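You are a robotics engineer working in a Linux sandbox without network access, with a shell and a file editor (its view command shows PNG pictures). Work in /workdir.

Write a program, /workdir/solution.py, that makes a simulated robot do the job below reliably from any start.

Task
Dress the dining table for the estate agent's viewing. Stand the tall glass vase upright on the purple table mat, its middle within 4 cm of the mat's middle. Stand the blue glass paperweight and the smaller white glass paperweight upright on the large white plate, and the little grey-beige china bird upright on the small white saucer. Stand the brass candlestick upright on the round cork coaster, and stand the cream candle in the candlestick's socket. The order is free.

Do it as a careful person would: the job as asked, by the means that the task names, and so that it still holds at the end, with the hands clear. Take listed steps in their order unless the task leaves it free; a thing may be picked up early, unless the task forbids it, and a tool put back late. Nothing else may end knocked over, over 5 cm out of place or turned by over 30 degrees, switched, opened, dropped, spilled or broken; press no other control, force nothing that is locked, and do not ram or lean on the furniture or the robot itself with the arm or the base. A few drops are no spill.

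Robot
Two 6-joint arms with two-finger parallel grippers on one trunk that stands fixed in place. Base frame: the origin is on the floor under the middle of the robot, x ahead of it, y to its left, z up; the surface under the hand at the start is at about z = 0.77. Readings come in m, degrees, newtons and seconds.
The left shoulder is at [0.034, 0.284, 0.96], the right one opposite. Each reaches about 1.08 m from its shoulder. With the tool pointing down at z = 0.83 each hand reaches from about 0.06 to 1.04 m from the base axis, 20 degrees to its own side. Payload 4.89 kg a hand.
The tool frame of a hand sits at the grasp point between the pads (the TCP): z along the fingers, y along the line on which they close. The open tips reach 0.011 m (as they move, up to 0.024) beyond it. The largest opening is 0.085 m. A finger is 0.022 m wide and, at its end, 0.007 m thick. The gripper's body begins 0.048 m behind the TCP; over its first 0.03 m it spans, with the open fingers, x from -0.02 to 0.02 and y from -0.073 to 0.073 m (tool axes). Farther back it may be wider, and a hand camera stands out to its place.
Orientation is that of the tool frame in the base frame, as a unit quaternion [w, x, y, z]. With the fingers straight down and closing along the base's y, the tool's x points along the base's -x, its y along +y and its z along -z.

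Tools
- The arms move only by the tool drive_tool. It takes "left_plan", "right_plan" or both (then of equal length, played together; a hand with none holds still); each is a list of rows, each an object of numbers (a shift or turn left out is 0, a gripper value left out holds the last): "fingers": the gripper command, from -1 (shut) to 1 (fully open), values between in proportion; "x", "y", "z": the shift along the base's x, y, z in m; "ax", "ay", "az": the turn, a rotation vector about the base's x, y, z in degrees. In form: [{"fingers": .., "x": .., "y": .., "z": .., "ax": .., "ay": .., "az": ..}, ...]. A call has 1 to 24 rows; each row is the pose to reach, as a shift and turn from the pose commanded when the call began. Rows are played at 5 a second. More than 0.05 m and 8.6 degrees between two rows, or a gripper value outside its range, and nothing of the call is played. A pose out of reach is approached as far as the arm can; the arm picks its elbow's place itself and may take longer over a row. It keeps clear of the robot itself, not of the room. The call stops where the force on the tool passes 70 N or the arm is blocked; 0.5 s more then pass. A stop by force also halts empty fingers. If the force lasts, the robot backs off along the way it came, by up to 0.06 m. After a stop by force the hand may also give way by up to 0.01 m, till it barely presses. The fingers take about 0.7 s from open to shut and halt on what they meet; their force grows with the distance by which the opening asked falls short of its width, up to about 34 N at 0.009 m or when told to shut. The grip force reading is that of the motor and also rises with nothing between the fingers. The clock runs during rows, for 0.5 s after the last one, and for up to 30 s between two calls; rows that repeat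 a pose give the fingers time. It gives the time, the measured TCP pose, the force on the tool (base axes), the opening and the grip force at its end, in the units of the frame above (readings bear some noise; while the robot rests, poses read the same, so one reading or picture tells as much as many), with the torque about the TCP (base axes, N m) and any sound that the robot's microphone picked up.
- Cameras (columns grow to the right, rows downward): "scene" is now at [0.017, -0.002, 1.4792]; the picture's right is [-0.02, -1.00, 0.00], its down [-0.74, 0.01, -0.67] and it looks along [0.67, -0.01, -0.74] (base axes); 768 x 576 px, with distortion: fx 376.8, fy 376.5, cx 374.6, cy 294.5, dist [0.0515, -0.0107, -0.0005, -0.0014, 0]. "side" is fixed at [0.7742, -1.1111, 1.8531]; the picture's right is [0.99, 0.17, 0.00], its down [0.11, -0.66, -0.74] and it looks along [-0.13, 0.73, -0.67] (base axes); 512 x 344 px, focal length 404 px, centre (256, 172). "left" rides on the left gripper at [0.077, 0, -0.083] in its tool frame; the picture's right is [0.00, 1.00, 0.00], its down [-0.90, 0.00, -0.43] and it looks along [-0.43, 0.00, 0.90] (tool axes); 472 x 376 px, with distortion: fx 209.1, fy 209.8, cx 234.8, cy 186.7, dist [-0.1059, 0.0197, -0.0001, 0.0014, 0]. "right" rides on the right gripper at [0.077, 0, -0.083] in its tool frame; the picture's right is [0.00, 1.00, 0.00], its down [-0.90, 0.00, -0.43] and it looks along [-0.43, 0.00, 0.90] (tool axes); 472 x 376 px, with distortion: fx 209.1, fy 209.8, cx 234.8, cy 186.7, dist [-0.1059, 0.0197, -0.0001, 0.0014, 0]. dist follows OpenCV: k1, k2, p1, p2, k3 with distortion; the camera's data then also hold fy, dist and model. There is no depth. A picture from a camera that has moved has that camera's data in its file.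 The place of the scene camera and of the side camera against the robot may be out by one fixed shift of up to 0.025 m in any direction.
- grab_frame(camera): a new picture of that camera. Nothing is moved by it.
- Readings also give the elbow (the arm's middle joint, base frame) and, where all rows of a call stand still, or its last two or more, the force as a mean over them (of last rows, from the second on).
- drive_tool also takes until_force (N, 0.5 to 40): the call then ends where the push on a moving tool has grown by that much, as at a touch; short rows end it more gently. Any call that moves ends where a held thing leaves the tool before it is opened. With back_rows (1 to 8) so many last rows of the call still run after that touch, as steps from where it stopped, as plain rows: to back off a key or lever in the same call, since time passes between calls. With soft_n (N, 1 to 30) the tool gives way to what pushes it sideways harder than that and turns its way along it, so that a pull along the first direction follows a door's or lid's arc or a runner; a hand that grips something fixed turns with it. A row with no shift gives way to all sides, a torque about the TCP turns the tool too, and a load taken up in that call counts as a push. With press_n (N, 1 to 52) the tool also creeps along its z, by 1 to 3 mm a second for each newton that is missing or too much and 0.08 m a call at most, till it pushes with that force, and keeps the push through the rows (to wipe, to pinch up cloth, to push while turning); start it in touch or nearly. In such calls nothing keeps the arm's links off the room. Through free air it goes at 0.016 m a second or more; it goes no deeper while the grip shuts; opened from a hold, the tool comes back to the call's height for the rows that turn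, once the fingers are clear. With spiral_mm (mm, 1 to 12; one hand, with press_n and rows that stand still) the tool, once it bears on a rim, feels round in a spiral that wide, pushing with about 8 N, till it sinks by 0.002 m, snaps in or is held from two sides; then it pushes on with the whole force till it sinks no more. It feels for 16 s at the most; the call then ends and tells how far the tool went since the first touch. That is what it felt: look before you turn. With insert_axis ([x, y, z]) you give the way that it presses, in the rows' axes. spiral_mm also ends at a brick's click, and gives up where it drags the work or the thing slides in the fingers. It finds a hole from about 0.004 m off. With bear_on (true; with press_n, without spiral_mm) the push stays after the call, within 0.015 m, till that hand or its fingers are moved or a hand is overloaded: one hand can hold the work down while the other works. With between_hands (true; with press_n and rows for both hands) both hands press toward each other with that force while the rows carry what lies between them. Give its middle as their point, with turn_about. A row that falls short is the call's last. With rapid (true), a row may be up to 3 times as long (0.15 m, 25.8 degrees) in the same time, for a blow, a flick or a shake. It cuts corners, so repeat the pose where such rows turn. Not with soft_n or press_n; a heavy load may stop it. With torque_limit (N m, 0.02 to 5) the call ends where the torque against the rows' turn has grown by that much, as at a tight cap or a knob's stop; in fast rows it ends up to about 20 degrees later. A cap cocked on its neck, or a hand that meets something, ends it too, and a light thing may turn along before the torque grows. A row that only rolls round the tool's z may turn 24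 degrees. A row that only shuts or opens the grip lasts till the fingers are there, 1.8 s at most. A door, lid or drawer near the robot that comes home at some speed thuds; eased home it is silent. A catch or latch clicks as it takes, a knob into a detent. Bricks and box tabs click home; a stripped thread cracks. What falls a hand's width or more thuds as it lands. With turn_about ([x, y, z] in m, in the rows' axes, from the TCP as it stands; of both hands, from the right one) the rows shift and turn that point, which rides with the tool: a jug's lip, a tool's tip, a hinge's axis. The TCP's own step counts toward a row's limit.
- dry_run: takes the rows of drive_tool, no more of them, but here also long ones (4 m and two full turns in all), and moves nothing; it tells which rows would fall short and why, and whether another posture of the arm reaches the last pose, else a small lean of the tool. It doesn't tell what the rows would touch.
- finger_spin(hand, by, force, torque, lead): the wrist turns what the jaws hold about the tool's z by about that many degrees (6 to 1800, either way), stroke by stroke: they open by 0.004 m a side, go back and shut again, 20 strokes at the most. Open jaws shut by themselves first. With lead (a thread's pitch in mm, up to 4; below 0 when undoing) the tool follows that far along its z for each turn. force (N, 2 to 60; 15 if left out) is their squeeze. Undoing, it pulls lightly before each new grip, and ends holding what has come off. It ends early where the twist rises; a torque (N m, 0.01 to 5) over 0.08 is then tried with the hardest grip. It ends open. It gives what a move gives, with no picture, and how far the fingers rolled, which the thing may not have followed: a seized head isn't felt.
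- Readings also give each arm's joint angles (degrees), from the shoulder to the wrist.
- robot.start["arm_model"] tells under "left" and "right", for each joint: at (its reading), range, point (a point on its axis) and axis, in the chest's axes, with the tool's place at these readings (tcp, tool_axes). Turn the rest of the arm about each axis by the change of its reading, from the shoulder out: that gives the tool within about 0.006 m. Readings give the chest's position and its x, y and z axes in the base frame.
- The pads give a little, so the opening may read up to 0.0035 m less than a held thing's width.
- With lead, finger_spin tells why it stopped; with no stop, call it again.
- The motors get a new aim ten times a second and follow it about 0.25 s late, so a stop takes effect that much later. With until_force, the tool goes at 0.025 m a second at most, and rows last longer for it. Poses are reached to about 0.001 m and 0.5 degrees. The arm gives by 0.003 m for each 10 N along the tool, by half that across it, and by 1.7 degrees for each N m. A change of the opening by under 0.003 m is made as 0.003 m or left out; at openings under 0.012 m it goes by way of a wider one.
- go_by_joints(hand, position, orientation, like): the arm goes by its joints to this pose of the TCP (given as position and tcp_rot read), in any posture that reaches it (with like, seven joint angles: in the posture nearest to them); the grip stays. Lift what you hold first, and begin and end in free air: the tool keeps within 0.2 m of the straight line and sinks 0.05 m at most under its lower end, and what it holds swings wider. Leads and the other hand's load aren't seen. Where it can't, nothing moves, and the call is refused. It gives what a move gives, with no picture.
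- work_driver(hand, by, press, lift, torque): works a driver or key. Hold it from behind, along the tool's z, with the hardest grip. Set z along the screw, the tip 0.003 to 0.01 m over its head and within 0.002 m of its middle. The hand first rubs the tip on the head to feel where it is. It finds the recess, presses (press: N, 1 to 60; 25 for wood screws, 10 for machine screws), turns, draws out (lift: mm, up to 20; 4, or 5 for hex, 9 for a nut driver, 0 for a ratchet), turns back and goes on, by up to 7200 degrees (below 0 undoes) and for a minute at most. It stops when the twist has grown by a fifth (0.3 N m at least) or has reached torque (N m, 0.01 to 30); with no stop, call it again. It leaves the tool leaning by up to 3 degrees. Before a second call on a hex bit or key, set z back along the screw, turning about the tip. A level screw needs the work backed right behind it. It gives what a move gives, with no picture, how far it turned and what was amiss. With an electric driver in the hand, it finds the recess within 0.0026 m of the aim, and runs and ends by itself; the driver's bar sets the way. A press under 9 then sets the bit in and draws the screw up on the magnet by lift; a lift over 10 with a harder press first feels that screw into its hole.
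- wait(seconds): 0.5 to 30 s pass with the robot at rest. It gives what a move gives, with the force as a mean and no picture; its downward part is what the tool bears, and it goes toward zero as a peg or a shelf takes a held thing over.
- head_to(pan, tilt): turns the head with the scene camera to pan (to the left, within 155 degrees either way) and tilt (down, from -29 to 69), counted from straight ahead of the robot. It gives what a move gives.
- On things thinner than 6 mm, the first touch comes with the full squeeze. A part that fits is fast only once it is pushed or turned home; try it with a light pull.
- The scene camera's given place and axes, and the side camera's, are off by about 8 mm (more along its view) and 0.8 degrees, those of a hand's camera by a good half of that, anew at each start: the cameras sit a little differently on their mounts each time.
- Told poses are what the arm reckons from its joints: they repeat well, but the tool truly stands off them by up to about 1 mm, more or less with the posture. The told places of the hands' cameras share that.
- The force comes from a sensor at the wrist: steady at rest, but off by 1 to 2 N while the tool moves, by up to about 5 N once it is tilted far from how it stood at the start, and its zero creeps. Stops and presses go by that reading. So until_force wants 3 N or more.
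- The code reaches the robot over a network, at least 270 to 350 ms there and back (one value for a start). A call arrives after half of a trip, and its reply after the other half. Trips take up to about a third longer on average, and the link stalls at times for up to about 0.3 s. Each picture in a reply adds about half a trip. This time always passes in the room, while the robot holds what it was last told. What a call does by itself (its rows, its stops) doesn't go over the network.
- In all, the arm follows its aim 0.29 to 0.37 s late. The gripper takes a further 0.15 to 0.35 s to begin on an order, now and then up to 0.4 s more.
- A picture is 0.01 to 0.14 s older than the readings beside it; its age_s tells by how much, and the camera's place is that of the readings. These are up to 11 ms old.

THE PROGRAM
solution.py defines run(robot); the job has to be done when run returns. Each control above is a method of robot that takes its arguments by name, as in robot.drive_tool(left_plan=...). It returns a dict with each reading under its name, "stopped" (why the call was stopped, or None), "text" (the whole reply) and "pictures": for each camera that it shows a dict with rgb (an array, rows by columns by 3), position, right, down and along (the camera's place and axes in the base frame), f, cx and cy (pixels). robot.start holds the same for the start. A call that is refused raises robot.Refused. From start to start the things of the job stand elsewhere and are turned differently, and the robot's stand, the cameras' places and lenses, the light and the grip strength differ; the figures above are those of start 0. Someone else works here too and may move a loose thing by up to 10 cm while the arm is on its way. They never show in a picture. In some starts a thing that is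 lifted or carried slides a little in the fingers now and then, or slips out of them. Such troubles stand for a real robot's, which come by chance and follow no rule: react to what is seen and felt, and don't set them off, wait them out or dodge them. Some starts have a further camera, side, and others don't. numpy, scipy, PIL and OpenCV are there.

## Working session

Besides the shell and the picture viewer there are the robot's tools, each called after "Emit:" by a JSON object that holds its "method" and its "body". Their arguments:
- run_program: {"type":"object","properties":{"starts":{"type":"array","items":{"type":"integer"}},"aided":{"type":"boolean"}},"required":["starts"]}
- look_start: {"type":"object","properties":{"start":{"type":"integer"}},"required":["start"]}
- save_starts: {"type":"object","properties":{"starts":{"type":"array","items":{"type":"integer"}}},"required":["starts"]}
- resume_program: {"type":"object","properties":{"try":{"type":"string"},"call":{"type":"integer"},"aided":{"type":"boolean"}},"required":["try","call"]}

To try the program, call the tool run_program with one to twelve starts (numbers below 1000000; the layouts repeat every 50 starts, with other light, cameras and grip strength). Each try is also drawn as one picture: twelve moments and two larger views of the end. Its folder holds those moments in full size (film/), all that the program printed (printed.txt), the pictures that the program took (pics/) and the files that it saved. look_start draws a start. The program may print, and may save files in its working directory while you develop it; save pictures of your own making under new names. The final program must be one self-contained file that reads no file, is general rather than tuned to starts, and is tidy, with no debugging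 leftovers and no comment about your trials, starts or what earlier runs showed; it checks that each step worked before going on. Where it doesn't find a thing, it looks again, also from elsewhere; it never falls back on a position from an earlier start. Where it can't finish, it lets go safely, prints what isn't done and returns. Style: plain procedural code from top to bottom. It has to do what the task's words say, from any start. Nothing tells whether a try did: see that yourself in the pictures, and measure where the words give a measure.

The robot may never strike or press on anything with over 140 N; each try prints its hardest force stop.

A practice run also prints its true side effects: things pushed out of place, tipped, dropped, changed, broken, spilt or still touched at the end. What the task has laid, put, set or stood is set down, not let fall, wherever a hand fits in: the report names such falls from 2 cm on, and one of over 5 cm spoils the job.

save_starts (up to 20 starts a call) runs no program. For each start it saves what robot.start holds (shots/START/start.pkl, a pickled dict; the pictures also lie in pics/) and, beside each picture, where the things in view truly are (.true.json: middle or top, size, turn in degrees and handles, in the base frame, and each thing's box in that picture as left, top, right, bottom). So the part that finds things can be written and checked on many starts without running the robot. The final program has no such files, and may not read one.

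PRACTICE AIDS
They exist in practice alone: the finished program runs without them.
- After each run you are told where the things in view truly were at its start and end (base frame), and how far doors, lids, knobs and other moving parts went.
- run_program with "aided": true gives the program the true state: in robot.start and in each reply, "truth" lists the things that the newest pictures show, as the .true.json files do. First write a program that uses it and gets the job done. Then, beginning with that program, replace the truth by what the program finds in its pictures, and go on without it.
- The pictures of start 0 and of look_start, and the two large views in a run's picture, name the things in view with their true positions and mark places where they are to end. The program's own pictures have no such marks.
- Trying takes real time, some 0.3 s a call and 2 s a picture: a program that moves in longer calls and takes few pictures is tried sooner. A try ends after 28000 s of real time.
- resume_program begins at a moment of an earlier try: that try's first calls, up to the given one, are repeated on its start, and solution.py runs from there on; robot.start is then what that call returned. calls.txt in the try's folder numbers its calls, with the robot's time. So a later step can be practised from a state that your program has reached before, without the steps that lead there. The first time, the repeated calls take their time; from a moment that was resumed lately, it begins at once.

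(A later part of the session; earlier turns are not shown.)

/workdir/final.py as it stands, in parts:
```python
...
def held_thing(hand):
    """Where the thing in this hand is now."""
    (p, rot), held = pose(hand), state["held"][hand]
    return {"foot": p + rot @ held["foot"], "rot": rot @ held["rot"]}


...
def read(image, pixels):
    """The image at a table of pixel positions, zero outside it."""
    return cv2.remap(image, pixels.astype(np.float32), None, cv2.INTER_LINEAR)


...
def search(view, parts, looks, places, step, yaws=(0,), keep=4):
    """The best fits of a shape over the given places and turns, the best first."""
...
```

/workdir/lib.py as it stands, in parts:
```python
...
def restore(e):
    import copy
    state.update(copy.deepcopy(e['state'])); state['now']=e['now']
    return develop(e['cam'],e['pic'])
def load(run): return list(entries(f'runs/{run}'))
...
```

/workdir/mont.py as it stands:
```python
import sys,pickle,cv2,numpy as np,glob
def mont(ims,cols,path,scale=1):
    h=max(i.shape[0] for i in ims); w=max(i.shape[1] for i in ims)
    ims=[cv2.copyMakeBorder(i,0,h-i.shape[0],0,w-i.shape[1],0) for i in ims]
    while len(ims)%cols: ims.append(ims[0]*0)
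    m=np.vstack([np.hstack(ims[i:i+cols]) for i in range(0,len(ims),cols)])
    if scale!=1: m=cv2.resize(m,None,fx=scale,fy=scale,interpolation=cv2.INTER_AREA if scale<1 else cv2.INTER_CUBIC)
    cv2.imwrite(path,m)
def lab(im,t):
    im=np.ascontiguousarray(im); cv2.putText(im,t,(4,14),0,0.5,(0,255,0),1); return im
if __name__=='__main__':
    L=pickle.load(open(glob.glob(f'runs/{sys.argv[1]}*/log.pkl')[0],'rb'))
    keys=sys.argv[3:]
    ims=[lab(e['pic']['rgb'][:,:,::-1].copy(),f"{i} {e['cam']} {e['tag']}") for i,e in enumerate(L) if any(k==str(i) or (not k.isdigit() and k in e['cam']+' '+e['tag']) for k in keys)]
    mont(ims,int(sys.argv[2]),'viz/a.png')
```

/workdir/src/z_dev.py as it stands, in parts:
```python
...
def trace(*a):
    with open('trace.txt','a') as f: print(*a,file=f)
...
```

```bash
cd /workdir && sed -n '15,31p;215,275p;360,390p' runs/014_start14/trace.txt | cut -c1-260; ls runs/014_start14 runs/014_start14/film
```

```text
>> survey
   pic 7 scene
   pic 8 left
   pic 9 right
   = take_stock None 
   plate <[0.753, -0.3242, 0.77] y0 s0.86 ax[0.0, 0.0, 1.0]>
    saucer <[0.8236, 0.3619, 0.77] y0 s0.87 ax[0.0, 0.0, 1.0]>
    blue <[0.4971, -0.5583, 0.77] y0 s0.74 ax[0.0, 0.0, 1.0]>
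    stick <[0.6837, 0.1673, 0.77] y0 s0.73 ax[0.0, 0.0, 1.0]>
    coaster <[0.5413, 0.2155, 0.77] y0 s0.93 ax[0.0, 0.0, 1.0]>
    vase <[0.6383, -0.0858, 0.77] y0 s0.57 ax[0.0, 0.0, 1.0]>
    mat <[0.88, 0.0144, 0.77] y181 s0.90 ax[0.0, 0.0, 1.0]>
    candle <[0.6135, 0.3138, 0.7805] y181 s0.89 ax[-0.9999, -0.01, 0.0]>
    bird <[0.4833, -0.1704, 0.77] y141 s0.86 ax[0.0, 0.0, 1.0]>
    salt <[0.5939, 0.5047, 0.77] y0 s0.80 ax[0.0, 0.0, 1.0]>
    white <[0.4962, -0.3591, 0.77] y0 s0.83 ax[0.0, 0.0, 1.0]>

   pic 48 left
   = follow bird 0.0037 <[0.8269, 0.3605, 0.776] y160 s0.66 ax[0.0, 0.0, 1.0]>
>> do_job:stick
>> do_job:stick/close_in:stick
228.1 l7 [0.6834, 0.167, 0.9936] F[0.4, -0.2, 0.4] w0.0603 
   pic 49 left
   = follow stick 0.0068 <[0.6903, 0.166, 0.77] y0 s0.84 ax[0.0, 0.0, 1.0]>
231.6 l10 [0.6907, 0.1666, 0.9497] F[0.4, 0.2, 0.0] w0.0603 
   pic 50 left
   = follow stick 0.0004 <[0.6907, 0.1659, 0.77] y0 s0.85 ax[0.0, 0.0, 1.0]>
235.2 l10 [0.6903, 0.1656, 0.904] F[-0.6, 0.4, 0.4] w0.0603 
   pic 51 left
   = follow stick 0.0008 <[0.6914, 0.1658, 0.77] y0 s0.85 ax[0.0, 0.0, 1.0]>
   = close_in stick left True 
237.5 l1 [0.6903, 0.1655, 0.9041] F[0.2, 0.5, 0.1] w0.0281 
239.3 l4 [0.6907, 0.1651, 0.9283] F[-0.3, -0.7, 0.2] w0.0281 
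>> do_job:stick/glance
   pic 52 scene
   = follow coaster 0.0014 <[0.5404, 0.2144, 0.77] y0 s0.90 ax[0.0, 0.0, 1.0]>
   = glance coaster 0.0014 
243.5 l8 [0.539, 0.215, 0.9299] F[0.3, 0.0, 1.2] w0.0281  stick[0.542, 0.214, 0.841] y69 t0 f0.771 coaster[0.308, 0.243, 0.003] y-44 t180 f0.0
>> do_job:stick/glance
   pic 53 left
   pic 54 scene
   ! follow the coaster is not to be seen where it was
   = glance coaster 0.0000 
245.8 l1 [0.5391, 0.2139, 0.9297] F[0.4, 0.2, 0.2] w0.0281 
>> do_job:stick/set_down
247.2 l2 [0.5394, 0.214, 0.9286] F[0.1, -0.6, 0.3] w0.0281 row 2 (left hand): the force on the tool changed  stick[0.542, 0.213, 0.84] y69 t1 f0.77
248.7 l21 [0.5394, 0.2143, 0.9287] F[0.2, -0.9, -0.4] w0.0281 row 3 (left hand): the force on the tool changed 
251.4 l1 [0.5395, 0.2151, 0.9278] F[0.4, -0.3, 0.2] w0.0601  stick[0.541, 0.212, 0.84] y69 t0 f0.77
253.2 l4 [0.5393, 0.2154, 1.0076] F[0.4, 0.2, -0.1] w0.0601 
   pic 55 left
   = follow stick 0.0038 <[0.5369, 0.2144, 0.776] y0 s0.88 ax[0.0, 0.0, 1.0]>
>> do_job:candle
>> do_job:candle/inspect_candle
255.6 l4 [0.5697, 0.3131, 0.9397] F[0.6, 0.2, 0.3] w0.0853 
   pic 56 left
   = follow candle 0.0054 <[0.6177, 0.3103, 0.7805] y180 s0.96 ax[-1.0, 0.0066, 0.0]>
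>> do_job:candle/close_in:candle
260.4 l13 [0.545, 0.3116, 0.9126] F[2.1, -1.6, 0.3] w0.0403 
263.8 l12 [0.5235, 0.3104, 0.8876] F[1.3, -1.3, -0.9] w0.0403 
   pic 57 left
   = follow candle 0.0034 <[0.6211, 0.3108, 0.7805] y180 s0.92 ax[-1.0, 0.0043, 0.0]>
267.4 l10 [0.5271, 0.3113, 0.8421] F[1.3, -1.9, -0.2] w0.0403 
   pic 58 left
   = follow candle 0.0011 <[0.6201, 0.3105, 0.7805] y180 s0.89 ax[-1.0, 0.0043, 0.0]>
270.9 l10 [0.5256, 0.3108, 0.7966] F[2.2, -1.8, -0.4] w0.0403 
   pic 59 left
   = follow candle 0.0009 <[0.6192, 0.3107, 0.7805] y180 s0.84 ax[-1.0, -0.0047, 0.0]>
   = close_in candle left True 
273.2 l1 [0.5255, 0.3108, 0.7969] F[2.1, -1.3, -0.3] w0.0208 
275.0 l4 [0.5259, 0.3106, 0.8258] F[1.1, -1.5, -1.6] w0.0208  candle[0.524, 0.31, 0.809] y-78 t90 f0.797
>> do_job:candle/glance
   pic 60 scene
   = follow stick 0.0092 <[0.5291, 0.2094, 0.776] y0 s0.92 ax[0.0, 0.0, 1.0]>
   = glance stick 0.0092 
280.6 l20 [0.561, 0.2668, 1.032] F[1.2, -1.6, -1.0] w0.0208  candle[0.561, 0.256, 1.016] y-48 t77 f0.981
285.6 l20 [0.5141, 0.2154, 1.0325] F[0.3, -1.5, -0.9] w0.0208  candle[0.532, 0.209, 1.035] y61 t2 f0.937
>> do_job:candle/line_up
   pic 61 left
328.9 l15 [0.526, 0.2184, 0.9813] F[0.6, -2.1, -0.8] w0.0208 row 7 (left hand): the force on the tool changed 
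330.5 l1 [0.5263, 0.2184, 0.9814] F[-0.3, -1.6, -0.4] w0.0408 
332.7 l6 [0.4736, 0.2381, 1.0379] F[-0.1, -1.8, -0.2] w0.0408 
   pic 68 left
   = fit_candle <[0.5356, 0.2157, 0.9113] y-20 s0.43 ax[-0.0102, 0.0002, 0.9999]> 
>> survey
335.4 l6 [0.4995, 0.3601, 1.1996] F[0.4, -0.4, -0.9] w0.0853 
337.5 r5 [0.5, -0.3596, 1.1998] F[0.0, -0.5, -0.8] w0.0848 
   pic 69 scene
   pic 70 left
   pic 71 right
   = fit_candle <[0.5359, 0.2146, 0.896] y-20 s0.49 ax[0.0042, -0.0346, 0.9994]> 
   = fit_candle <[0.5366, 0.2163, 0.8947] y-20 s0.78 ax[0.0135, 0.0188, 0.9997]> 
   = fit_candle <[0.5372, 0.215, 0.9007] y-20 s0.03 ax[-0.1279, 0.025, 0.9915]> 
   = take_stock None 
   plate <[0.7559, -0.3207, 0.77] y0 s0.99 ax[0.0, 0.0, 1.0]>
    saucer <[0.8303, 0.3599, 0.77] y0 s0.99 ax[0.0, 0.0, 1.0]>
    coaster <[0.5404, 0.2144, 0.77] y0 s0.90 ax[0.0, 0.0, 1.0]>
    vase <[0.8863, 0.0154, 0.776] y0 s0.65 ax[0.0, 0.0, 1.0]>
    mat <[0.8862, 0.0101, 0.77] y180 s0.94 ax[0.0, 0.0, 1.0]>
    salt <[0.5939, 0.5047, 0.77] y0 s0.80 ax[0.0, 0.0, 1.0]>
    blue <[0.7947, -0.3153, 0.776] y0 s0.61 ax[0.0, 0.0, 1.0]>
    white <[0.711, -0.3279, 0.776] y0 s0.77 ax[0.0, 0.0, 1.0]>
    bird <[0.8269, 0.3605, 0.776] y160 s0.66 ax[0.0, 0.0, 1.0]>
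    stick <[0.5348, 0.2156, 0.776] y0 s0.88 ax[0.0, 0.0, 1.0]>
    candle <[0.5355, 0.2154, 0.8925] y-20 s0.00 ax[-0.0106, -0.0008, 0.9999]>

342.0 l5 [0.4201, 0.5196, 1.1801] F[0.4, 0.4, 0.2] w0.0853 
344.1 r5 [0.4195, -0.5195, 1.1805] F[0.2, -0.5, -1.0] w0.0848 
runs/014_start14:
calls.txt
film
film.png
log.pkl
pics
printed.txt
solution.py
trace.txt

runs/014_start14/film:
00_0s.png
01_42s.png
02_64s.png
03_81s.png
04_103s.png
05_130s.png
06_155s.png
07_180s.png
08_214s.png
09_244s.png
10_290s.png
11_344s.png
```

```bash
cd /workdir && python3 mont.py 014_start14 2 51 52 53 54 && python3 - <<'E'
import pickle
L=pickle.load(open('runs/014_start14/log.pkl','rb'))
for i in range(49,56):
    e=L[i]; print(i,e['cam'],e['now']['time_s'],{k:(t['centre'],t['tilt'],t['foot_top_z']) for k,t in e['truth'].items() if k in('stick','coaster')}, e['now']['left_gripper_force'])
E
grep -n "" runs/014_start14/calls.txt | sed -n '125,150p' | cut -c1-200
```

```text
49 left 228.1 {'stick': ([0.693, 0.165, 0.84], 0, [0.77, 0.909]), 'coaster': ([0.548, 0.214, 0.773], 0, [0.77, 0.776])} 0.2
50 left 231.6 {'stick': ([0.693, 0.165, 0.84], 0, [0.77, 0.909]), 'coaster': ([0.548, 0.214, 0.773], 0, [0.77, 0.776])} 0.0
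51 left 235.2 {'stick': ([0.693, 0.165, 0.84], 0, [0.77, 0.909]), 'coaster': ([0.548, 0.214, 0.773], 0, [0.77, 0.776])} 0.0
52 scene 239.3 {'stick': ([0.693, 0.165, 0.84], 0, [0.77, 0.909]), 'coaster': ([0.548, 0.214, 0.773], 0, [0.77, 0.776])} 41.2
53 left 243.5 {'stick': ([0.542, 0.214, 0.841], 0, [0.771, 0.911]), 'coaster': ([0.308, 0.243, 0.003], 180, [0.0, 0.006])} 42.2
54 scene 243.5 {'stick': ([0.542, 0.214, 0.841], 0, [0.771, 0.911]), 'coaster': ([0.308, 0.243, 0.003], 180, [0.0, 0.006])} 42.2
55 left 253.2 {'stick': ([0.541, 0.212, 0.84], 0, [0.77, 0.909]), 'coaster': ([0.308, 0.243, 0.003], 180, [0.0, 0.006])} 0.1
125:125 239.6 s grab_frame
126:126 243.5 s drive_tool
127:127 243.8 s grab_frame
128:128 244.3 s grab_frame
129:129 245.8 s drive_tool
130:130 247.2 s drive_tool
131:131 248.7 s drive_tool
132:132 251.4 s drive_tool
133:133 253.2 s drive_tool
134:134 253.6 s grab_frame
135:135 255.6 s drive_tool
136:136 255.9 s grab_frame
137:137 260.4 s drive_tool
138:138 263.8 s drive_tool
139:139 264.1 s grab_frame
140:140 267.4 s drive_tool
141:141 267.6 s grab_frame
142:142 270.9 s drive_tool
143:143 271.2 s grab_frame
144:144 273.2 s drive_tool
145:145 275.0 s drive_tool
146:146 275.3 s grab_frame
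147:147 280.6 s drive_tool
148:148 285.6 s drive_tool
149:149 286.0 s grab_frame
150:150 287.6 s drive_tool
```

View /workdir/viz/a.png

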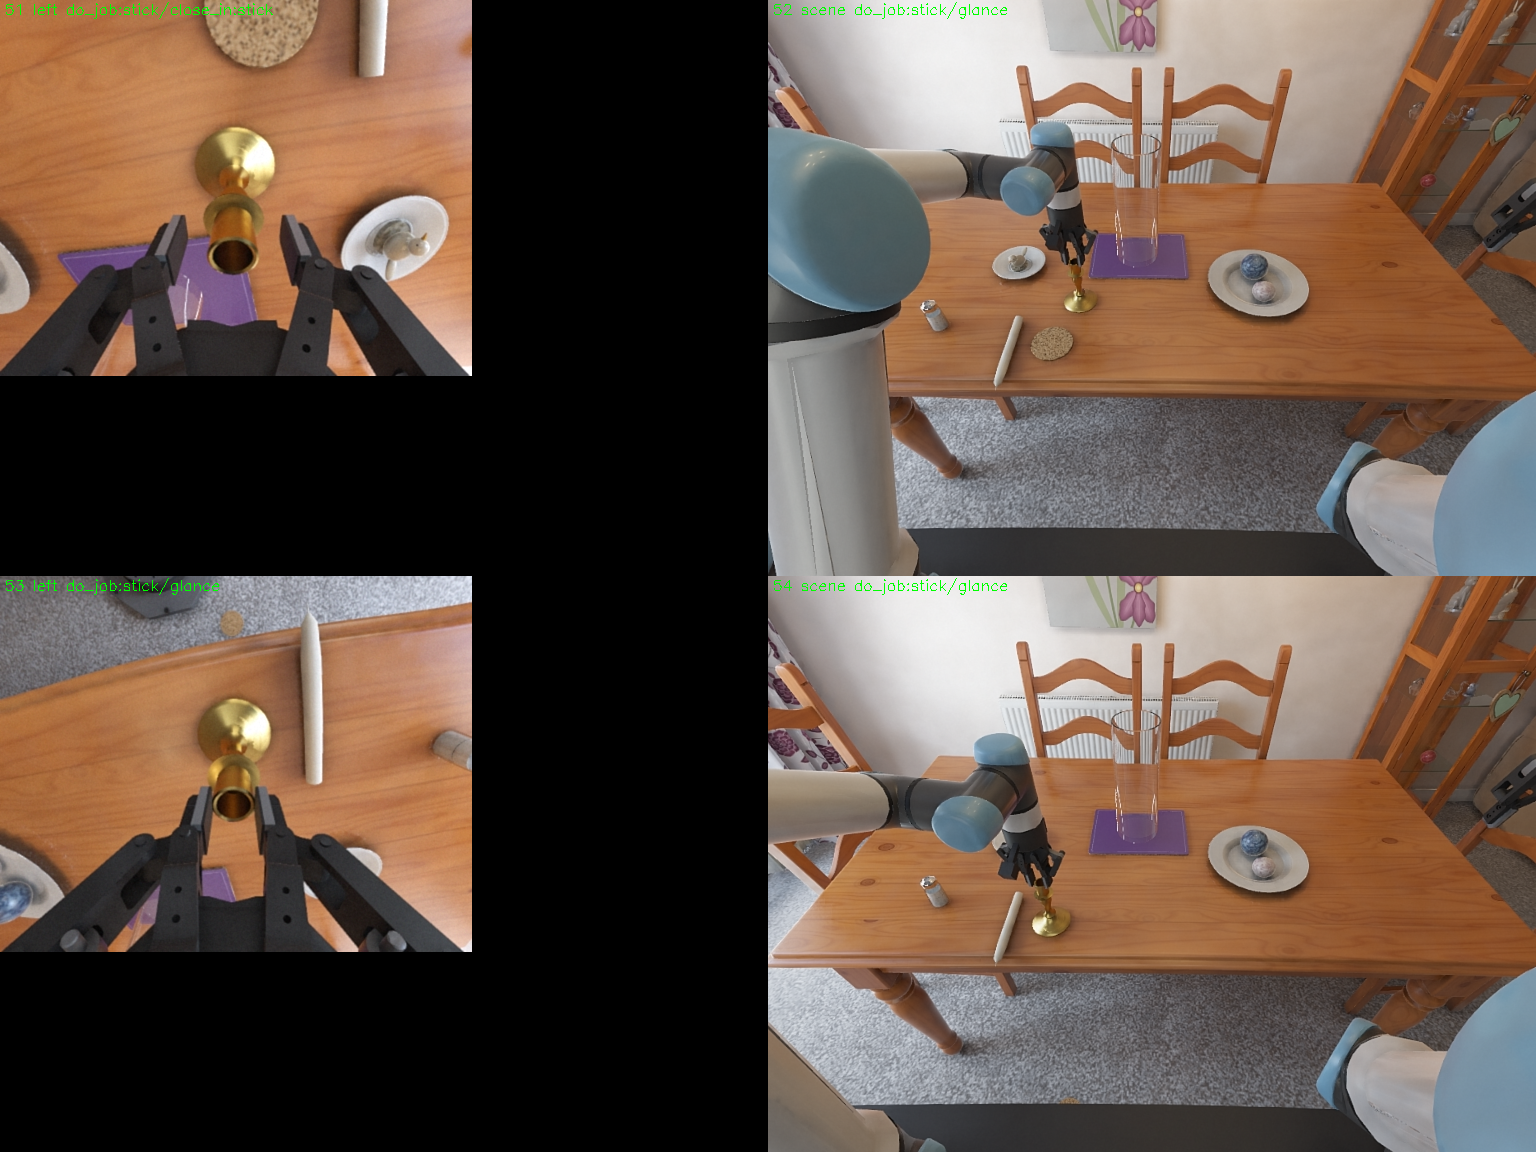

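```bash
cd /workdir && cat data.py; cat > t12.py <<'E'
from lib import *
import glob
for d in sorted(glob.glob('runs/01[34]_start*')):
    L=load(d[5:]); out=[]
    for e in L:
        for h,H in e['state']['held'].items():
            n=H['name']
            if n in e['truth'] and n!='candle':
                restore(e); f=held_thing(h)['foot']; t=e['truth'][n]
                out.append(f"{n}:{(t['foot_top_z'][0]-f[2])*1000:.0f}/{t['tilt']}/F{e['now'][h+'_contact_force'][2]}")
    c=[e['truth']['candle'] for e in L if 'candle' in e['truth']][-1]
    print(d[5:],' '.join(dict.fromkeys(out)),'|',c['foot_top_z'],c['tilt'],c['size'])
E
python3 t12.py
```

```text
import pickle,glob,numpy as np
def runs(pat='runs/01[12]*'):
    return sorted(glob.glob(pat),key=lambda s:(s[:8],int(s.split('start')[1])))
def entries(pat='runs/01[12]*',want=lambda e:True):
    for d in runs(pat):
        try: L=pickle.load(open(d+'/log.pkl','rb'))
        except FileNotFoundError: continue
        for i,e in enumerate(L):
            e['id']=f"{d[5:8]}s{d.split('start')[1]}#{i}"; e['run']=d
            for k in('position','right','down','along','dist'): e['pic'][k]=np.array(e['pic'][k],float)
            if want(e): yield e
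013_start7 blue:0/0/F-5.6 blue:-0/0/F-5.2 white:0/0/F-2.9 white:-0/0/F-2.4 bird:-0/0/F-0.5 bird:-1/0/F-0.2 stick:0/0/F-3.5 stick:-0/0/F-2.8 | [0.894, 1.088] 0 [0.021, 0.021, 0.194]
013_start9 blue:0/0/F-5.5 blue:-0/0/F-5.5 white:0/0/F-3.2 white:-0/0/F-2.3 bird:-0/0/F-0.8 bird:0/0/F-0.3 stick:0/0/F-3.5 stick:-0/0/F-3.1 | [0.894, 1.088] 1 [0.021, 0.021, 0.194]
014_start11 blue:0/0/F-5.9 blue:-0/0/F-5.2 blue:1/0/F-5.2 white:-0/0/F-3.1 white:-1/1/F-2.6 bird:-1/1/F-1.1 bird:-3/1/F-1.2 stick:0/0/F-4.0 stick:0/0/F-4.1 | [0.892, 1.087] 0 [0.021, 0.021, 0.194]
014_start12 blue:-0/0/F-5.6 blue:-1/0/F-5.1 white:0/0/F-3.1 white:-1/0/F-2.7 white:0/0/F-2.7 bird:-1/0/F-0.6 bird:-1/0/F-0.5 stick:0/0/F-3.4 stick:-0/0/F-3.8 | [0.892, 1.087] 1 [0.021, 0.021, 0.194]
014_start14 blue:-0/0/F-6.3 blue:-3/2/F-5.7 white:0/0/F-2.7 white:0/0/F-2.2 bird:-0/0/F-0.3 bird:-0/2/F-0.3 stick:-24/0/F0.2 stick:-25/0/F1.2 | [0.886, 1.081] 2 [0.021, 0.021, 0.194]
014_start16 blue:-1/0/F-5.8 blue:-1/1/F-5.9 white:0/0/F-2.8 white:-1/1/F-2.5 bird:0/0/F-1.0 bird:-1/0/F-1.2 bird:-0/0/F-1.2 stick:-0/0/F-4.2 stick:0/0/F-3.0 | [0.893, 1.088] 2 [0.021, 0.021, 0.194]
014_start17 blue:-0/0/F-5.7 blue:-1/1/F-5.7 white:-0/0/F-3.2 white:-1/0/F-2.7 bird:-1/0/F-1.3 bird:-7/4/F-0.8 stick:0/0/F-3.7 stick:-0/1/F-3.8 | [0.892, 1.087] 1 [0.021, 0.021, 0.194]
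014_start19 blue:-0/0/F-5.5 blue:0/0/F-5.5 white:-0/0/F-3.3 white:-1/1/F-2.7 bird:-0/0/F-1.6 bird:-0/0/F-0.7 stick:0/0/F-4.3 stick:-0/1/F-3.9 stick:-1/1/F-3.9 | [0.892, 1.087] 0 [0.021, 0.021, 0.194]
014_start20 blue:-0/0/F-5.5 blue:0/0/F-5.5 white:0/0/F-2.3 white:-0/0/F-2.4 white:1/0/F-2.4 bird:-0/0/F-1.4 bird:-1/1/F-1.1 bird:0/1/F-1.1 stick:0/0/F-4.4 | [0.892, 1.087] 0 [0.021, 0.021, 0.194]
014_start21 blue:-0/0/F-5.5 blue:-1/1/F-5.2 blue:-0/1/F-5.2 white:-0/0/F-2.6 white:-0/0/F-2.5 bird:0/0/F-0.3 bird:-1/0/F-0.3 stick:-0/0/F-3.6 stick:-0/1/F-3.5 | [0.892, 1.086] 0 [0.021, 0.021, 0.194]
014_start22 blue:0/0/F-5.2 white:-0/0/F-2.8 white:-0/0/F-2.4 bird:0/0/F-1.1 bird:-0/1/F-1.2 stick:-1/0/F-3.8 stick:-0/0/F-3.2 | [0.892, 1.086] 0 [0.021, 0.021, 0.194]
014_start3 blue:0/0/F-5.2 blue:-1/0/F-4.8 blue:0/0/F-4.8 white:-0/0/F-2.8 white:0/0/F-2.0 bird:0/0/F-1.1 bird:-0/0/F-0.9 stick:0/0/F-4.4 stick:-0/0/F-4.2 | [0.892, 1.086] 1 [0.021, 0.021, 0.194]
014_start5 blue:-1/0/F-5.0 blue:-0/0/F-5.3 white:0/0/F-2.6 white:-1/1/F-2.1 bird:-0/2/F-0.2 bird:-2/2/F0.0 stick:0/0/F-3.0 stick:-0/0/F-2.5 | [0.892, 1.086] 0 [0.021, 0.021, 0.194]
014_start8 blue:0/0/F-5.9 blue:-0/0/F-5.4 white:-1/0/F-3.2 white:-3/3/F-2.9 bird:1/0/F-1.1 bird:-2/2/F-0.3 stick:-1/0/F-3.7 stick:-0/0/F-3.7 | [0.892, 1.087] 0 [0.021, 0.021, 0.194]
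```

```bash
cd /workdir && ls runs | tr '\n' ' '; echo; python3 - <<'E'
import glob,pickle
for d in sorted(glob.glob('runs/0*')):
    try: L=pickle.load(open(d+'/log.pkl','rb'))
    except Exception: continue
    try:
        c=[e['truth']['candle'] for e in L if 'candle' in e['truth']][-1]; s=[e['truth']['stick'] for e in L if 'stick' in e['truth']][-1]
        if c['tilt']<20 and d<'runs/013': print(d,c['foot_top_z'],c['tilt'],s['foot_top_z'])
    except Exception as x: print(d,'?',x)
E
python3 -c "
import json;t=json.load(open('/workdir/shots/0/pics/000_scene.true.json'));print({k:v for k,v in t.items() if k!='things'});print([x for x in t['things'] if 'candle' in x['name']])"; sed -n '287,362p' runs/014_start14/trace.txt | cut -c1-200
```

```text
004_start0 005_start0 006_start1 007_start1 008_start1 009_start2 010_start2 011_start3 011_start4 011_start5 011_start6 012_start10 012_start11 012_start12 012_start13 012_start14 012_start15 012_start16 012_start17 012_start18 012_start7 012_start8 012_start9 013_start7 013_start9 014_start11 014_start12 014_start14 014_start16 014_start17 014_start19 014_start20 014_start21 014_start22 014_start3 014_start5 014_start8 
runs/004_start0 ? tuple indices must be integers or slices, not str
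runs/009_start2 [0.915, 1.109] 0 [0.776, 0.915]
runs/010_start2 [0.892, 1.087] 0 [0.776, 0.915]
runs/011_start3 [0.893, 1.088] 2 [0.776, 0.915]
runs/011_start4 [0.914, 1.109] 7 [0.776, 0.915]
runs/011_start5 [0.893, 1.087] 2 [0.776, 0.915]
runs/011_start6 [0.893, 1.087] 0 [0.776, 0.915]
runs/012_start10 [0.892, 1.087] 1 [0.776, 0.915]
runs/012_start12 [0.914, 1.11] 6 [0.776, 0.915]
runs/012_start13 [0.893, 1.087] 1 [0.776, 0.915]
runs/012_start14 [0.893, 1.087] 0 [0.776, 0.915]
runs/012_start15 [0.915, 1.11] 4 [0.775, 0.918]
runs/012_start16 [0.89, 1.085] 2 [0.776, 0.915]
runs/012_start17 [0.893, 1.087] 1 [0.776, 0.915]
runs/012_start18 [0.893, 1.088] 2 [0.776, 0.915]
runs/012_start7 [0.892, 1.087] 1 [0.776, 0.915]
runs/012_start9 [0.892, 1.086] 0 [0.776, 0.915]
{'time_s': 0.0}
[{'name': 'brass candlestick', 'centre': [0.707, 0.404, 0.84], 'size': [0.09, 0.09, 0.139], 'yaw': 97.0, 'tilt': 0, 'foot_top_z': [0.77, 0.909], 'box': [178, 233, 223, 293]}, {'name': 'dinner candle', 'centre': [0.573, 0.31, 0.78], 'size': [0.021, 0.021, 0.194], 'yaw': -90.0, 'tilt': 90, 'foot_top_z': [0.768, 0.792], 'box': [216, 284, 243, 357]}, {'name': "left candlestick's socket", 'top': [0.707, 0.404, 0.882], 'size': [0.022, 0.022], 'yaw': 97.0}]
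>> do_job:candle/try_socket
290.2 l5 [0.5194, 0.2241, 1.0152] F[0.3, -0.6, -0.4] w0.0208  candle[0.537, 0.218, 1.017] y61 t3 f0.92
   foot [0.5344, 0.215, 0.94] [0.5341, 0.2156, 0.9196]
293.2 l23 [0.5194, 0.2239, 1.004] F[-0.2, -0.6, 0.5] w0.0208 row 11 (left hand): the force on the tool changed candle[0.537, 0.218, 1.006] y61 t3 f0.909
   foot [0.5341, 0.2156, 0.9196] [0.5344, 0.2155, 0.9084]
   in hand [0.0569, 0.001, 0.0728] [-0.7054, -0.0455, -0.7073]
   = try_socket left 0.0066 
295.4 l6 [0.5193, 0.2239, 1.0354] F[0.1, -1.3, -1.1] w0.0208  candle[0.538, 0.218, 1.038] y61 t3 f0.94
>> do_job:candle/line_up
   pic 63 left
   = follow stick 0.0008 <[0.5344, 0.2162, 0.776] y0 s0.87 ax[0.0, 0.0, 1.0]>
   = find_socket [0.5343, 0.2162, 0.915] 
   = fit_candle <[0.5292, 0.2173, 0.9442] y0 s0.51 ax[0.0076, 0.031, 0.9995]> 
   in hand [0.0565, 0.0009, 0.0725] [-0.707, -0.0083, -0.7071]
297.1 l1 [0.5237, 0.2203, 1.0313] F[0.6, -1.5, -1.4] w0.0208  candle[0.542, 0.214, 1.034] y61 t2 f0.936
   pic 64 left
   = follow stick 0.0008 <[0.5345, 0.2153, 0.776] y0 s0.89 ax[0.0, 0.0, 1.0]>
   = find_socket [0.5346, 0.2153, 0.915] 
   = fit_candle <[0.5339, 0.2157, 0.9401] y0 s0.51 ax[0.0024, 0.0033, 1.0]> 
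   in hand [0.0565, 0.0004, 0.0724] [-0.707, -0.0097, -0.7071]
   = line_up left [0.5346, 0.2153, 0.915] 
>> do_job:candle/try_socket
299.8 l6 [0.5239, 0.2204, 1.0114] F[-0.2, -1.3, -0.3] w0.0208  candle[0.542, 0.214, 1.014] y61 t2 f0.916
   foot [0.5339, 0.2157, 0.9401] [0.534, 0.2159, 0.9202]
301.0 l1 [0.5253, 0.2195, 1.0112] F[-0.3, -0.9, -0.4] w0.0208  candle[0.543, 0.213, 1.013] y61 t2 f0.916
   foot [0.534, 0.2159, 0.9202] [0.5355, 0.215, 0.92]
302.2 l1 [0.5244, 0.2193, 1.0108] F[-0.7, -1.4, -0.4] w0.0208 
   foot [0.5355, 0.215, 0.92] [0.5346, 0.2148, 0.9196]
303.4 l1 [0.5243, 0.2201, 1.0113] F[-0.2, -1.3, -0.4] w0.0208 
   foot [0.5346, 0.2148, 0.9196] [0.5345, 0.2155, 0.9201]
306.0 l23 [0.5241, 0.2202, 1.0035] F[0.2, -1.0, 0.7] w0.0208 row 9 (left hand): the force on the tool changed  candle[0.542, 0.214, 1.006] y61 t1 f0.909
   foot [0.5345, 0.2155, 0.9201] [0.5349, 0.2156, 0.9124]
   in hand [0.0571, 0.0004, 0.0681] [-0.707, -0.0097, -0.7071]
   = try_socket left 0.0026 
308.0 l5 [0.5239, 0.2201, 1.0313] F[0.0, -0.9, -0.9] w0.0208  candle[0.542, 0.214, 1.033] y61 t2 f0.936
>> do_job:candle/line_up
   pic 65 left
   = follow stick 0.0006 <[0.5341, 0.2158, 0.776] y0 s0.87 ax[0.0, 0.0, 1.0]>
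   = find_socket [0.5347, 0.2157, 0.915] 
   = fit_candle <[0.5307, 0.217, 0.943] y0 s0.47 ax[0.0057, 0.0048, 1.0]> 
   in hand [0.0568, 0.0007, 0.0679] [-0.7071, -0.0076, -0.7071]
309.8 l1 [0.5274, 0.2183, 1.0274] F[0.4, -0.8, -0.1] w0.0208  candle[0.545, 0.212, 1.03] y61 t1 f0.933
   pic 66 left
   = follow stick 0.0002 <[0.5342, 0.2156, 0.776] y0 s0.88 ax[0.0, 0.0, 1.0]>
   = find_socket [0.5348, 0.2155, 0.915] 
   = fit_candle <[0.535, 0.2159, 0.9395] y0 s0.47 ax[-0.0037, -0.0063, 1.0]> 
   in hand [0.0566, 0.0006, 0.0677] [-0.707, -0.0094, -0.7071]
   = line_up left [0.5348, 0.2155, 0.915] 
>> do_job:candle/try_socket
312.4 l5 [0.5274, 0.2184, 1.0088] F[0.2, -1.3, -0.8] w0.0208  candle[0.545, 0.212, 1.011] y61 t1 f0.914
   foot [0.535, 0.2159, 0.9395] [0.535, 0.216, 0.9209]
313.6 l1 [0.5273, 0.2173, 1.0075] F[0.2, -1.4, -0.3] w0.0208 
   foot [0.535, 0.216, 0.9209] [0.5349, 0.2149, 0.9196]
314.8 l1 [0.5275, 0.2181, 1.0085] F[0.0, -0.9, -0.2] w0.0208 
   foot [0.5349, 0.2149, 0.9196] [0.5351, 0.2157, 0.9206]
316.9 l23 [0.527, 0.2183, 1.0038] F[0.2, -1.1, 0.6] w0.0208 row 7 (left hand): the force on the tool changed  candle[0.545, 0.212, 1.006] y61 t1 f0.909
   foot [0.5351, 0.2157, 0.9206] [0.5347, 0.2159, 0.916]
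   in hand [0.0564, 0.0006, 0.0692] [-0.707, -0.0094, -0.7071]
   = try_socket left -0.0010 
318.9 l5 [0.527, 0.2183, 1.0284] F[-0.3, -1.6, -1.5] w0.0208  candle[0.545, 0.212, 1.031] y61 t1 f0.934
>> do_job:candle/line_up
   pic 67 left
   = follow stick 0.0006 <[0.5348, 0.2156, 0.776] y0 s0.88 ax[0.0, 0.0, 1.0]>
   = find_socket [0.5348, 0.2156, 0.915] 
   = fit_candle <[0.5357, 0.2156, 0.9395] y0 s0.48 ax[-0.0022, -0.0042, 1.0]> 
   in hand [0.0564, 0.0007, 0.0693] [-0.7071, -0.0071, -0.7071]
   = line_up left [0.5348, 0.2156, 0.915] 
>> do_job:candle/try_socket
321.4 l5 [0.5262, 0.2183, 1.0094] F[-0.2, -1.2, -0.1] w0.0208  candle[0.544, 0.212, 1.012] y61 t1 f0.914
   foot [0.5357, 0.2156, 0.9395] [0.535, 0.2156, 0.9205]
326.6 l23 [0.5256, 0.2184, 0.9818] F[0.0, -1.7, -1.2] w0.0208 row 22 (left hand): the force on the tool changed candle[0.544, 0.212, 0.984] y61 t2 f0.887
   foot [0.535, 0.2156, 0.9205] [0.5345, 0.2156, 0.8929]
   = try_socket left 0.0221 
328.9 l15 [0.526, 0.2184, 0.9813] F[0.6, -2.1, -0.8] w0.0208 row 7 (left hand): the force on the tool changed 
330.5 l1 [0.5263, 0.2184, 0.9814] F[-0.3, -1.6, -0.4] w0.0408 
332.7 l6 [0.4736, 0.2381, 1.0379] F[-0.1, -1.8, -0.2] w0.0408 
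```

```bash
cd /workdir && grep -n -A3 "= try_socket" runs/014_start3/trace.txt | tail -5 | cut -c1-200; tail -22 runs/014_start3/calls.txt; grep -B8 -A6 "candle.*f0.89 " runs/012_start16/trace.txt | cut -c1-220 | head -40
```

```text
--
272:   = try_socket left 0.0224 
273-272.2 l15 [0.6292, 0.1755, 0.9887] F[-1.4, -0.1, 1.4] w0.0207 row 8 (left hand): the force on the tool changed 
274-274.0 l1 [0.6292, 0.1756, 0.9888] F[-1.3, 0.0, 0.6] w0.0396 
275-276.1 l6 [0.5872, 0.2122, 1.0449] F[-1.0, 0.0, 0.2] w0.0396 
132 252.3 s drive_tool
133 252.6 s grab_frame
134 254.2 s drive_tool
135 254.5 s grab_frame
136 256.9 s drive_tool
137 258.1 s drive_tool
138 260.2 s drive_tool
139 262.2 s drive_tool
140 262.5 s grab_frame
141 264.7 s drive_tool
142 269.8 s drive_tool
143 272.2 s drive_tool
144 274.0 s drive_tool
145 276.1 s drive_tool
146 276.4 s grab_frame
147 279.0 s drive_tool
148 281.1 s drive_tool
149 281.4 s grab_frame
150 282.0 s grab_frame
151 282.5 s grab_frame
152 285.3 s drive_tool
153 287.3 s drive_tool
```

```bash
cd /workdir && cat > solution.py <<'E'
def tr(robot,r,tag):
    g=robot.grab_frame(camera='left')
    print(tag,r['left_position'],r['left_contact_force'],r['stopped'] and r['stopped'][11:50],[(t['name'],t.get('centre') or t.get('top'),t.get('foot_top_z'),t.get('tilt')) for t in g.get('truth',[]) if 'candle' in t['name']])
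def run(robot):
    tr(robot,robot.wait(seconds=0.5),'wait')
    for f in (6,10,15,20,28):
        r=robot.drive_tool(left_plan=[{'z':-0.0007*k} for k in range(1,25)],until_force=f)
        tr(robot,r,f)
    r=robot.drive_tool(left_plan=[{'z':0}]*10,press_n=20,insert_axis=[0,0,-1])
    tr(robot,r,'press')
    r=robot.drive_tool(left_plan=[{'fingers':0}])
    tr(robot,r,'open')
E
```

```text
(no output)
```

Emit:
{"method": "resume_program", "body": {"try": "014_start3", "call": 142, "aided": true}}

```text
start 3: the program ran to its end; ended at 299 s after 16 calls; force stops 0; side effects: none; picture: runs/015_start3/film.png
truly, at the start (base frame, m): tall glass vase middle [0.796, -0.044, 0.939], turned 0.0 degrees; table mat middle [0.99, 0.01, 0.773], turned -90.0 degrees; glass paperweight middle [0.798, -0.532, 0.805], turned 122.0 degrees; dinner plate middle [0.88, -0.29, 0.782], turned -90.0 degrees; glass paperweight middle [0.589, -0.287, 0.793], turned 114.0 degrees; china bird middle [0.635, -0.172, 0.796], turned -8.0 degrees; saucer middle [0.97, 0.26, 0.78], turned -90.0 degrees; brass candlestick middle [0.821, 0.236, 0.84], turned -15.0 degrees; coaster middle [0.643, 0.165, 0.773], turned -147.0 degrees; dinner candle middle [0.623, 0.31, 0.78], turned -90.0 degrees; left candlestick's socket top [0.821, 0.236, 0.882], turned -15.0 degrees
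truly, at the end (base frame, m): tall glass vase middle [0.998, 0.013, 0.945], turned -3.0 degrees; table mat middle [0.99, 0.01, 0.773], turned -90.0 degrees; glass paperweight middle [0.92, -0.281, 0.812], turned 122.0 degrees; dinner plate middle [0.88, -0.29, 0.782], turned -90.0 degrees; glass paperweight middle [0.836, -0.301, 0.799], turned 99.0 degrees; china bird middle [0.963, 0.261, 0.802], turned -8.0 degrees; saucer middle [0.97, 0.26, 0.78], turned -90.0 degrees; brass candlestick middle [0.642, 0.164, 0.845], turned -24.0 degrees; coaster middle [0.643, 0.165, 0.773], turned -147.0 degrees; dinner candle middle [0.642, 0.165, 0.987], turned 40.0 degrees; left candlestick's socket top [0.642, 0.164, 0.887], turned -24.0 degrees; salt shaker middle [0.7, 0.5, 0.814], turned -90.0 degrees
wait [0.6296, 0.175, 0.9896] [-1.3, -0.1, 0.2] None [('brass candlestick', [0.642, 0.164, 0.845], [0.776, 0.915], 0), ('dinner candle', [0.642, 0.165, 0.99], [0.893, 1.087], 1), ("left candlestick's socket", [0.642, 0.164, 0.887], None, None)]
6 [0.6294, 0.1752, 0.9893] [-0.9, -0.6, 1.4] row 7 (left hand): the force on the too [('brass candlestick', [0.641, 0.164, 0.845], [0.776, 0.915], 0), ('dinner candle', [0.642, 0.165, 0.99], [0.893, 1.087], 1), ("left candlestick's socket", [0.641, 0.164, 0.887], None, None)]
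10 [0.6292, 0.1755, 0.9889] [-1.0, -0.4, 1.7] row 9 (left hand): the force on the too [('brass candlestick', [0.641, 0.164, 0.845], [0.776, 0.915], 0), ('dinner candle', [0.642, 0.165, 0.989], [0.892, 1.087], 1), ("left candlestick's socket", [0.641, 0.164, 0.887], None, None)]
15 [0.6292, 0.1758, 0.9882] [-0.5, 0.6, 1.5] row 13 (left hand): the force on the to [('brass candlestick', [0.641, 0.164, 0.845], [0.776, 0.915], 0), ('dinner candle', [0.642, 0.165, 0.989], [0.892, 1.086], 1), ("left candlestick's socket", [0.641, 0.164, 0.887], None, None)]
20 [0.6291, 0.1754, 0.9874] [-0.4, 0.0, 1.2] row 18 (left hand): the force on the to [('brass candlestick', [0.642, 0.164, 0.845], [0.776, 0.915], 0), ('dinner candle', [0.642, 0.165, 0.988], [0.891, 1.085], 1), ("left candlestick's socket", [0.642, 0.164, 0.887], None, None)]
28 [0.6296, 0.1748, 0.9863] [-0.7, 0.0, 1.8] row 22 (left hand): the force on the to [('brass candlestick', [0.642, 0.164, 0.845], [0.776, 0.915], 0), ('dinner candle', [0.642, 0.165, 0.987], [0.89, 1.085], 1), ("left candlestick's socket", [0.642, 0.164, 0.887], None, None)]
press [0.629, 0.1755, 0.9859] [-1.5, 1.4, 20.6] None [('brass candlestick', [0.642, 0.164, 0.845], [0.776, 0.915], 0), ('dinner candle', [0.642, 0.165, 0.987], [0.89, 1.084], 1), ("left candlestick's socket", [0.642, 0.164, 0.887], None, None)]
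open [0.6289, 0.1756, 0.9859] [-1.2, 0.5, -0.1] None [('brass candlestick', [0.642, 0.164, 0.845], [0.776, 0.915], 0), ('dinner candle', [0.642, 0.165, 0.987], [0.89, 1.084], 1), ("left candlestick's socket", [0.642, 0.164, 0.887], None, None)]
```

```bash
cd /workdir && cat > solution.py <<'E'
def tr(robot,r,tag):
    g=robot.grab_frame(camera='left')
    print(tag,r['time_s'],r['left_position'],r['left_contact_force'],r['stopped'] and r['stopped'][11:50],[(t.get('centre') or t.get('top'),t.get('foot_top_z'),t.get('tilt')) for t in g.get('truth',[]) if 'candle' in t['name']])
def run(robot):
    tr(robot,robot.wait(seconds=0.5),'wait')
    for f in (25,30,36,44):
        r=robot.drive_tool(left_plan=[{'z':0}]*12,press_n=f,insert_axis=[0,0,-1])
        tr(robot,r,f)
        print(r['text'][:300])
    r=robot.drive_tool(left_plan=[{'z':0.0005*k} for k in range(1,13)])
    tr(robot,r,'pull')
    r=robot.drive_tool(left_plan=[{'fingers':0}])
    tr(robot,r,'open')
E
```

```text
(no output)
```

Emit:
{"method": "resume_program", "body": {"try": "014_start3", "call": 142, "aided": true}}

```text
start 3: the program ran to its end; ended at 293 s after 14 calls; force stops 0; side effects: none; picture: runs/016_start3/film.png
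truly, at the start (base frame, m): tall glass vase middle [0.796, -0.044, 0.939], turned 0.0 degrees; table mat middle [0.99, 0.01, 0.773], turned -90.0 degrees; glass paperweight middle [0.798, -0.532, 0.805], turned 122.0 degrees; dinner plate middle [0.88, -0.29, 0.782], turned -90.0 degrees; glass paperweight middle [0.589, -0.287, 0.793], turned 114.0 degrees; china bird middle [0.635, -0.172, 0.796], turned -8.0 degrees; saucer middle [0.97, 0.26, 0.78], turned -90.0 degrees; brass candlestick middle [0.821, 0.236, 0.84], turned -15.0 degrees; coaster middle [0.643, 0.165, 0.773], turned -147.0 degrees; dinner candle middle [0.623, 0.31, 0.78], turned -90.0 degrees; left candlestick's socket top [0.821, 0.236, 0.882], turned -15.0 degrees
truly, at the end (base frame, m): tall glass vase middle [0.998, 0.013, 0.945], turned -3.0 degrees; table mat middle [0.99, 0.01, 0.773], turned -90.0 degrees; glass paperweight middle [0.92, -0.281, 0.812], turned 122.0 degrees; dinner plate middle [0.88, -0.29, 0.782], turned -90.0 degrees; glass paperweight middle [0.836, -0.301, 0.799], turned 99.0 degrees; china bird middle [0.963, 0.261, 0.802], turned -8.0 degrees; saucer middle [0.97, 0.26, 0.78], turned -90.0 degrees; brass candlestick middle [0.643, 0.165, 0.845], turned -24.0 degrees; coaster middle [0.644, 0.165, 0.773], turned -146.0 degrees; dinner candle middle [0.644, 0.165, 0.985], turned 40.0 degrees; left candlestick's socket top [0.643, 0.165, 0.887], turned -24.0 degrees; salt shaker middle [0.7, 0.5, 0.814], turned -90.0 degrees
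wait 271.1 [0.6296, 0.175, 0.9896] [-1.3, -0.1, 0.2] None [([0.642, 0.164, 0.845], [0.776, 0.915], 0), ([0.642, 0.165, 0.99], [0.893, 1.087], 1), ([0.642, 0.164, 0.887], None, None)]
25 274.9 [0.6298, 0.1756, 0.9865] [-2.0, -0.5, 23.7] None [([0.642, 0.164, 0.845], [0.776, 0.915], 0), ([0.643, 0.165, 0.987], [0.89, 1.085], 1), ([0.642, 0.164, 0.887], None, None)]
time_s: 274.9
left_position: [0.6298, 0.1756, 0.9865]
left_tcp_rot: [0.367, 0.312, 0.865, -0.14]
left_contact_force: [-2.0, -0.5, 23.7]
left_mean force: [-2.68, 0.05, 20.25]
left_moment: [-0.16, -0.33, 0.08]
left_gripper_width: 0.0207
left_gripper_force: 28.6
left_joint angles: [-0.5, 11.9, 0.0, 124
30 278.8 [0.6299, 0.1753, 0.9851] [-1.9, -0.3, 29.9] None [([0.642, 0.164, 0.845], [0.776, 0.915], 0), ([0.643, 0.165, 0.986], [0.889, 1.084], 1), ([0.642, 0.164, 0.887], None, None)]
time_s: 278.8
left_position: [0.6299, 0.1753, 0.9851]
left_tcp_rot: [0.372, 0.313, 0.863, -0.14]
left_contact_force: [-1.9, -0.3, 29.9]
left_mean force: [-1.85, -0.22, 28.6]
left_moment: [-0.26, -0.43, 0.08]
left_gripper_width: 0.0207
left_gripper_force: 28.5
left_joint angles: [-0.6, 12.3, 0.0, 124
36 282.6 [0.6301, 0.1754, 0.9711] [-1.5, -0.8, 27.2] None [([0.643, 0.164, 0.845], [0.776, 0.915], 0), ([0.643, 0.165, 0.986], [0.889, 1.083], 1), ([0.643, 0.164, 0.887], None, None)]
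time_s: 282.6
left_position: [0.6301, 0.1754, 0.9711]
left_tcp_rot: [0.37, 0.313, 0.863, -0.14]
left_contact_force: [-1.5, -0.8, 27.2]
left_mean force: [-1.56, -0.06, 29.58]
left_moment: [-0.22, -0.42, 0.07]
left_gripper_width: 0.0207
left_gripper_force: 28.8
left_joint angles: [-0.5, 14.0, 0.0, 125
44 286.4 [0.6298, 0.1755, 0.9402] [-0.8, -0.8, 27.6] None [([0.643, 0.164, 0.845], [0.776, 0.915], 0), ([0.644, 0.165, 0.985], [0.888, 1.082], 1), ([0.643, 0.164, 0.887], None, None)]
time_s: 286.4
left_position: [0.6298, 0.1755, 0.9402]
left_tcp_rot: [0.371, 0.313, 0.863, -0.14]
left_contact_force: [-0.8, -0.8, 27.6]
left_mean force: [-1.61, -0.33, 29.08]
left_moment: [-0.25, -0.47, 0.08]
left_gripper_width: 0.0207
left_gripper_force: 29.3
left_joint angles: [-0.5, 18.0, 0.0, 12
pull 290.2 [0.6301, 0.1756, 0.9401] [-0.6, -0.6, 14.0] None [([0.643, 0.165, 0.845], [0.776, 0.915], 0), ([0.644, 0.165, 0.985], [0.888, 1.082], 1), ([0.643, 0.165, 0.887], None, None)]
open 292.8 [0.6302, 0.1759, 0.9403] [-1.4, -0.1, -0.1] None [([0.643, 0.165, 0.845], [0.776, 0.915], 0), ([0.644, 0.165, 0.985], [0.888, 1.082], 1), ([0.643, 0.165, 0.887], None, None)]
```

```bash
cd /workdir && cat > t13.py <<'E'
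import re,glob,sys,numpy as np
V=lambda s:np.array(eval(s))
for d in sorted(glob.glob(sys.argv[1])):
    T=open(d+'/trace.txt').read().split('\n'); out=[]; top=None
    for i,l in enumerate(T):
        m=re.search(r'= line_up left (\[.*\])',l)
        if m: top=V(m[1])
        m=re.search(r' l\d+ (\[[^\]]*\])',l)
        if m: hand=V(m[1])
        m=re.search(r'foot (\[[^\]]*\]) (\[[^\]]*\])',l)
        if m: f0,f1=V(m[1]),V(m[2])
        m=re.search(r'= try_socket left (\S+)',l)
        if m:
            a=(f0-hand)[:2]; a/=np.linalg.norm(a); b=np.array([-a[1],a[0]])
            dep=float(m[1]); o=(f0-top)[:2]*1000; o1=(f1-top)[:2]*1000
            out.append(f"({o@a:.1f},{o@b:.1f}|{o1@a:.1f},{o1@b:.1f}){dep*1000:.1f}")
    print(d[5:],' '.join(out))
E
python3 t13.py 'runs/01[34]_*'
```

```text
Traceback (most recent call last):
  File "/workdir/t13.py", line 14, in <module>
    a=(f0-hand)[:2]; a/=np.linalg.norm(a); b=np.array([-a[1],a[0]])
       ^^
NameError: name 'f0' is not defined
```

```bash
cd /workdir && python3 t13.py 'runs/014_*'
```

```text
014_start11 (-0.1,-0.2|-0.6,-0.1)0.8 (0.0,0.2|0.2,0.1)22.6
014_start12 (0.9,0.2|1.0,0.4)-0.1 (0.3,0.3|-0.1,-0.2)0.2 (-0.2,-0.2|0.2,-0.1)-0.2 (0.0,0.7|0.2,0.8)-0.2 (-0.6,-0.3|-0.5,-0.3)21.6
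014_start14 (0.1,-0.3|0.4,-0.2)6.6 (-0.2,0.1|0.1,0.4)2.6 (0.2,0.3|-0.2,0.4)-1.0 (0.2,0.1|-0.3,-0.1)22.1
014_start16 (-0.1,-0.2|0.0,-0.3)0.4 (-0.2,0.2|-0.2,0.3)0.3 (-0.2,0.3|-0.3,0.1)-0.3 (-0.1,0.6|-0.1,0.6)-0.2 (-1.2,0.2|-0.4,0.2)-0.1 (0.7,-0.1|0.4,-0.6)0.7 (-0.4,0.6|-0.4,0.7)-0.1 (-0.0,-0.9|-0.1,-1.1)20.3
014_start17 (-0.0,-0.3|-0.0,-0.1)21.7
014_start19 (-0.3,0.2|0.2,0.1)22.9
014_start20 (-0.6,0.4|-0.3,0.5)0.1 (-0.5,0.2|0.1,-0.3)-0.1 (0.2,0.1|0.5,0.2)-0.4 (-0.4,0.5|0.1,0.6)1.1 (-0.8,-0.2|-1.0,-1.5)-0.8 (1.1,0.0|1.0,0.2)-0.1 (-0.6,0.4|-0.8,0.4)-0.6 (-0.8,-0.7|-0.9,-0.8)21.9
014_start21 (-0.2,-0.3|0.0,-0.5)1.7 (-0.1,0.3|0.0,0.3)-1.1 (0.2,0.2|0.0,0.3)22.5
014_start22 (0.2,0.0|0.2,0.2)22.9
014_start3 (-0.1,0.2|0.0,0.1)-0.5 (0.2,0.1|0.2,0.2)22.4
014_start5 (0.4,-0.1|0.5,-0.4)22.8
014_start8 (0.3,-0.6|0.3,-0.4)0.5 (-0.2,0.2|0.0,0.3)0.1 (0.6,0.3|0.7,0.4)-0.2 (0.1,0.2|0.6,0.6)0.1 (-0.5,-0.6|-0.4,-0.8)-0.3 (0.9,-0.6|1.1,-0.5)0.3 (-0.1,0.9|-0.3,0.8)-0.8 (-0.8,-0.6|-0.2,-0.2)22.5
```

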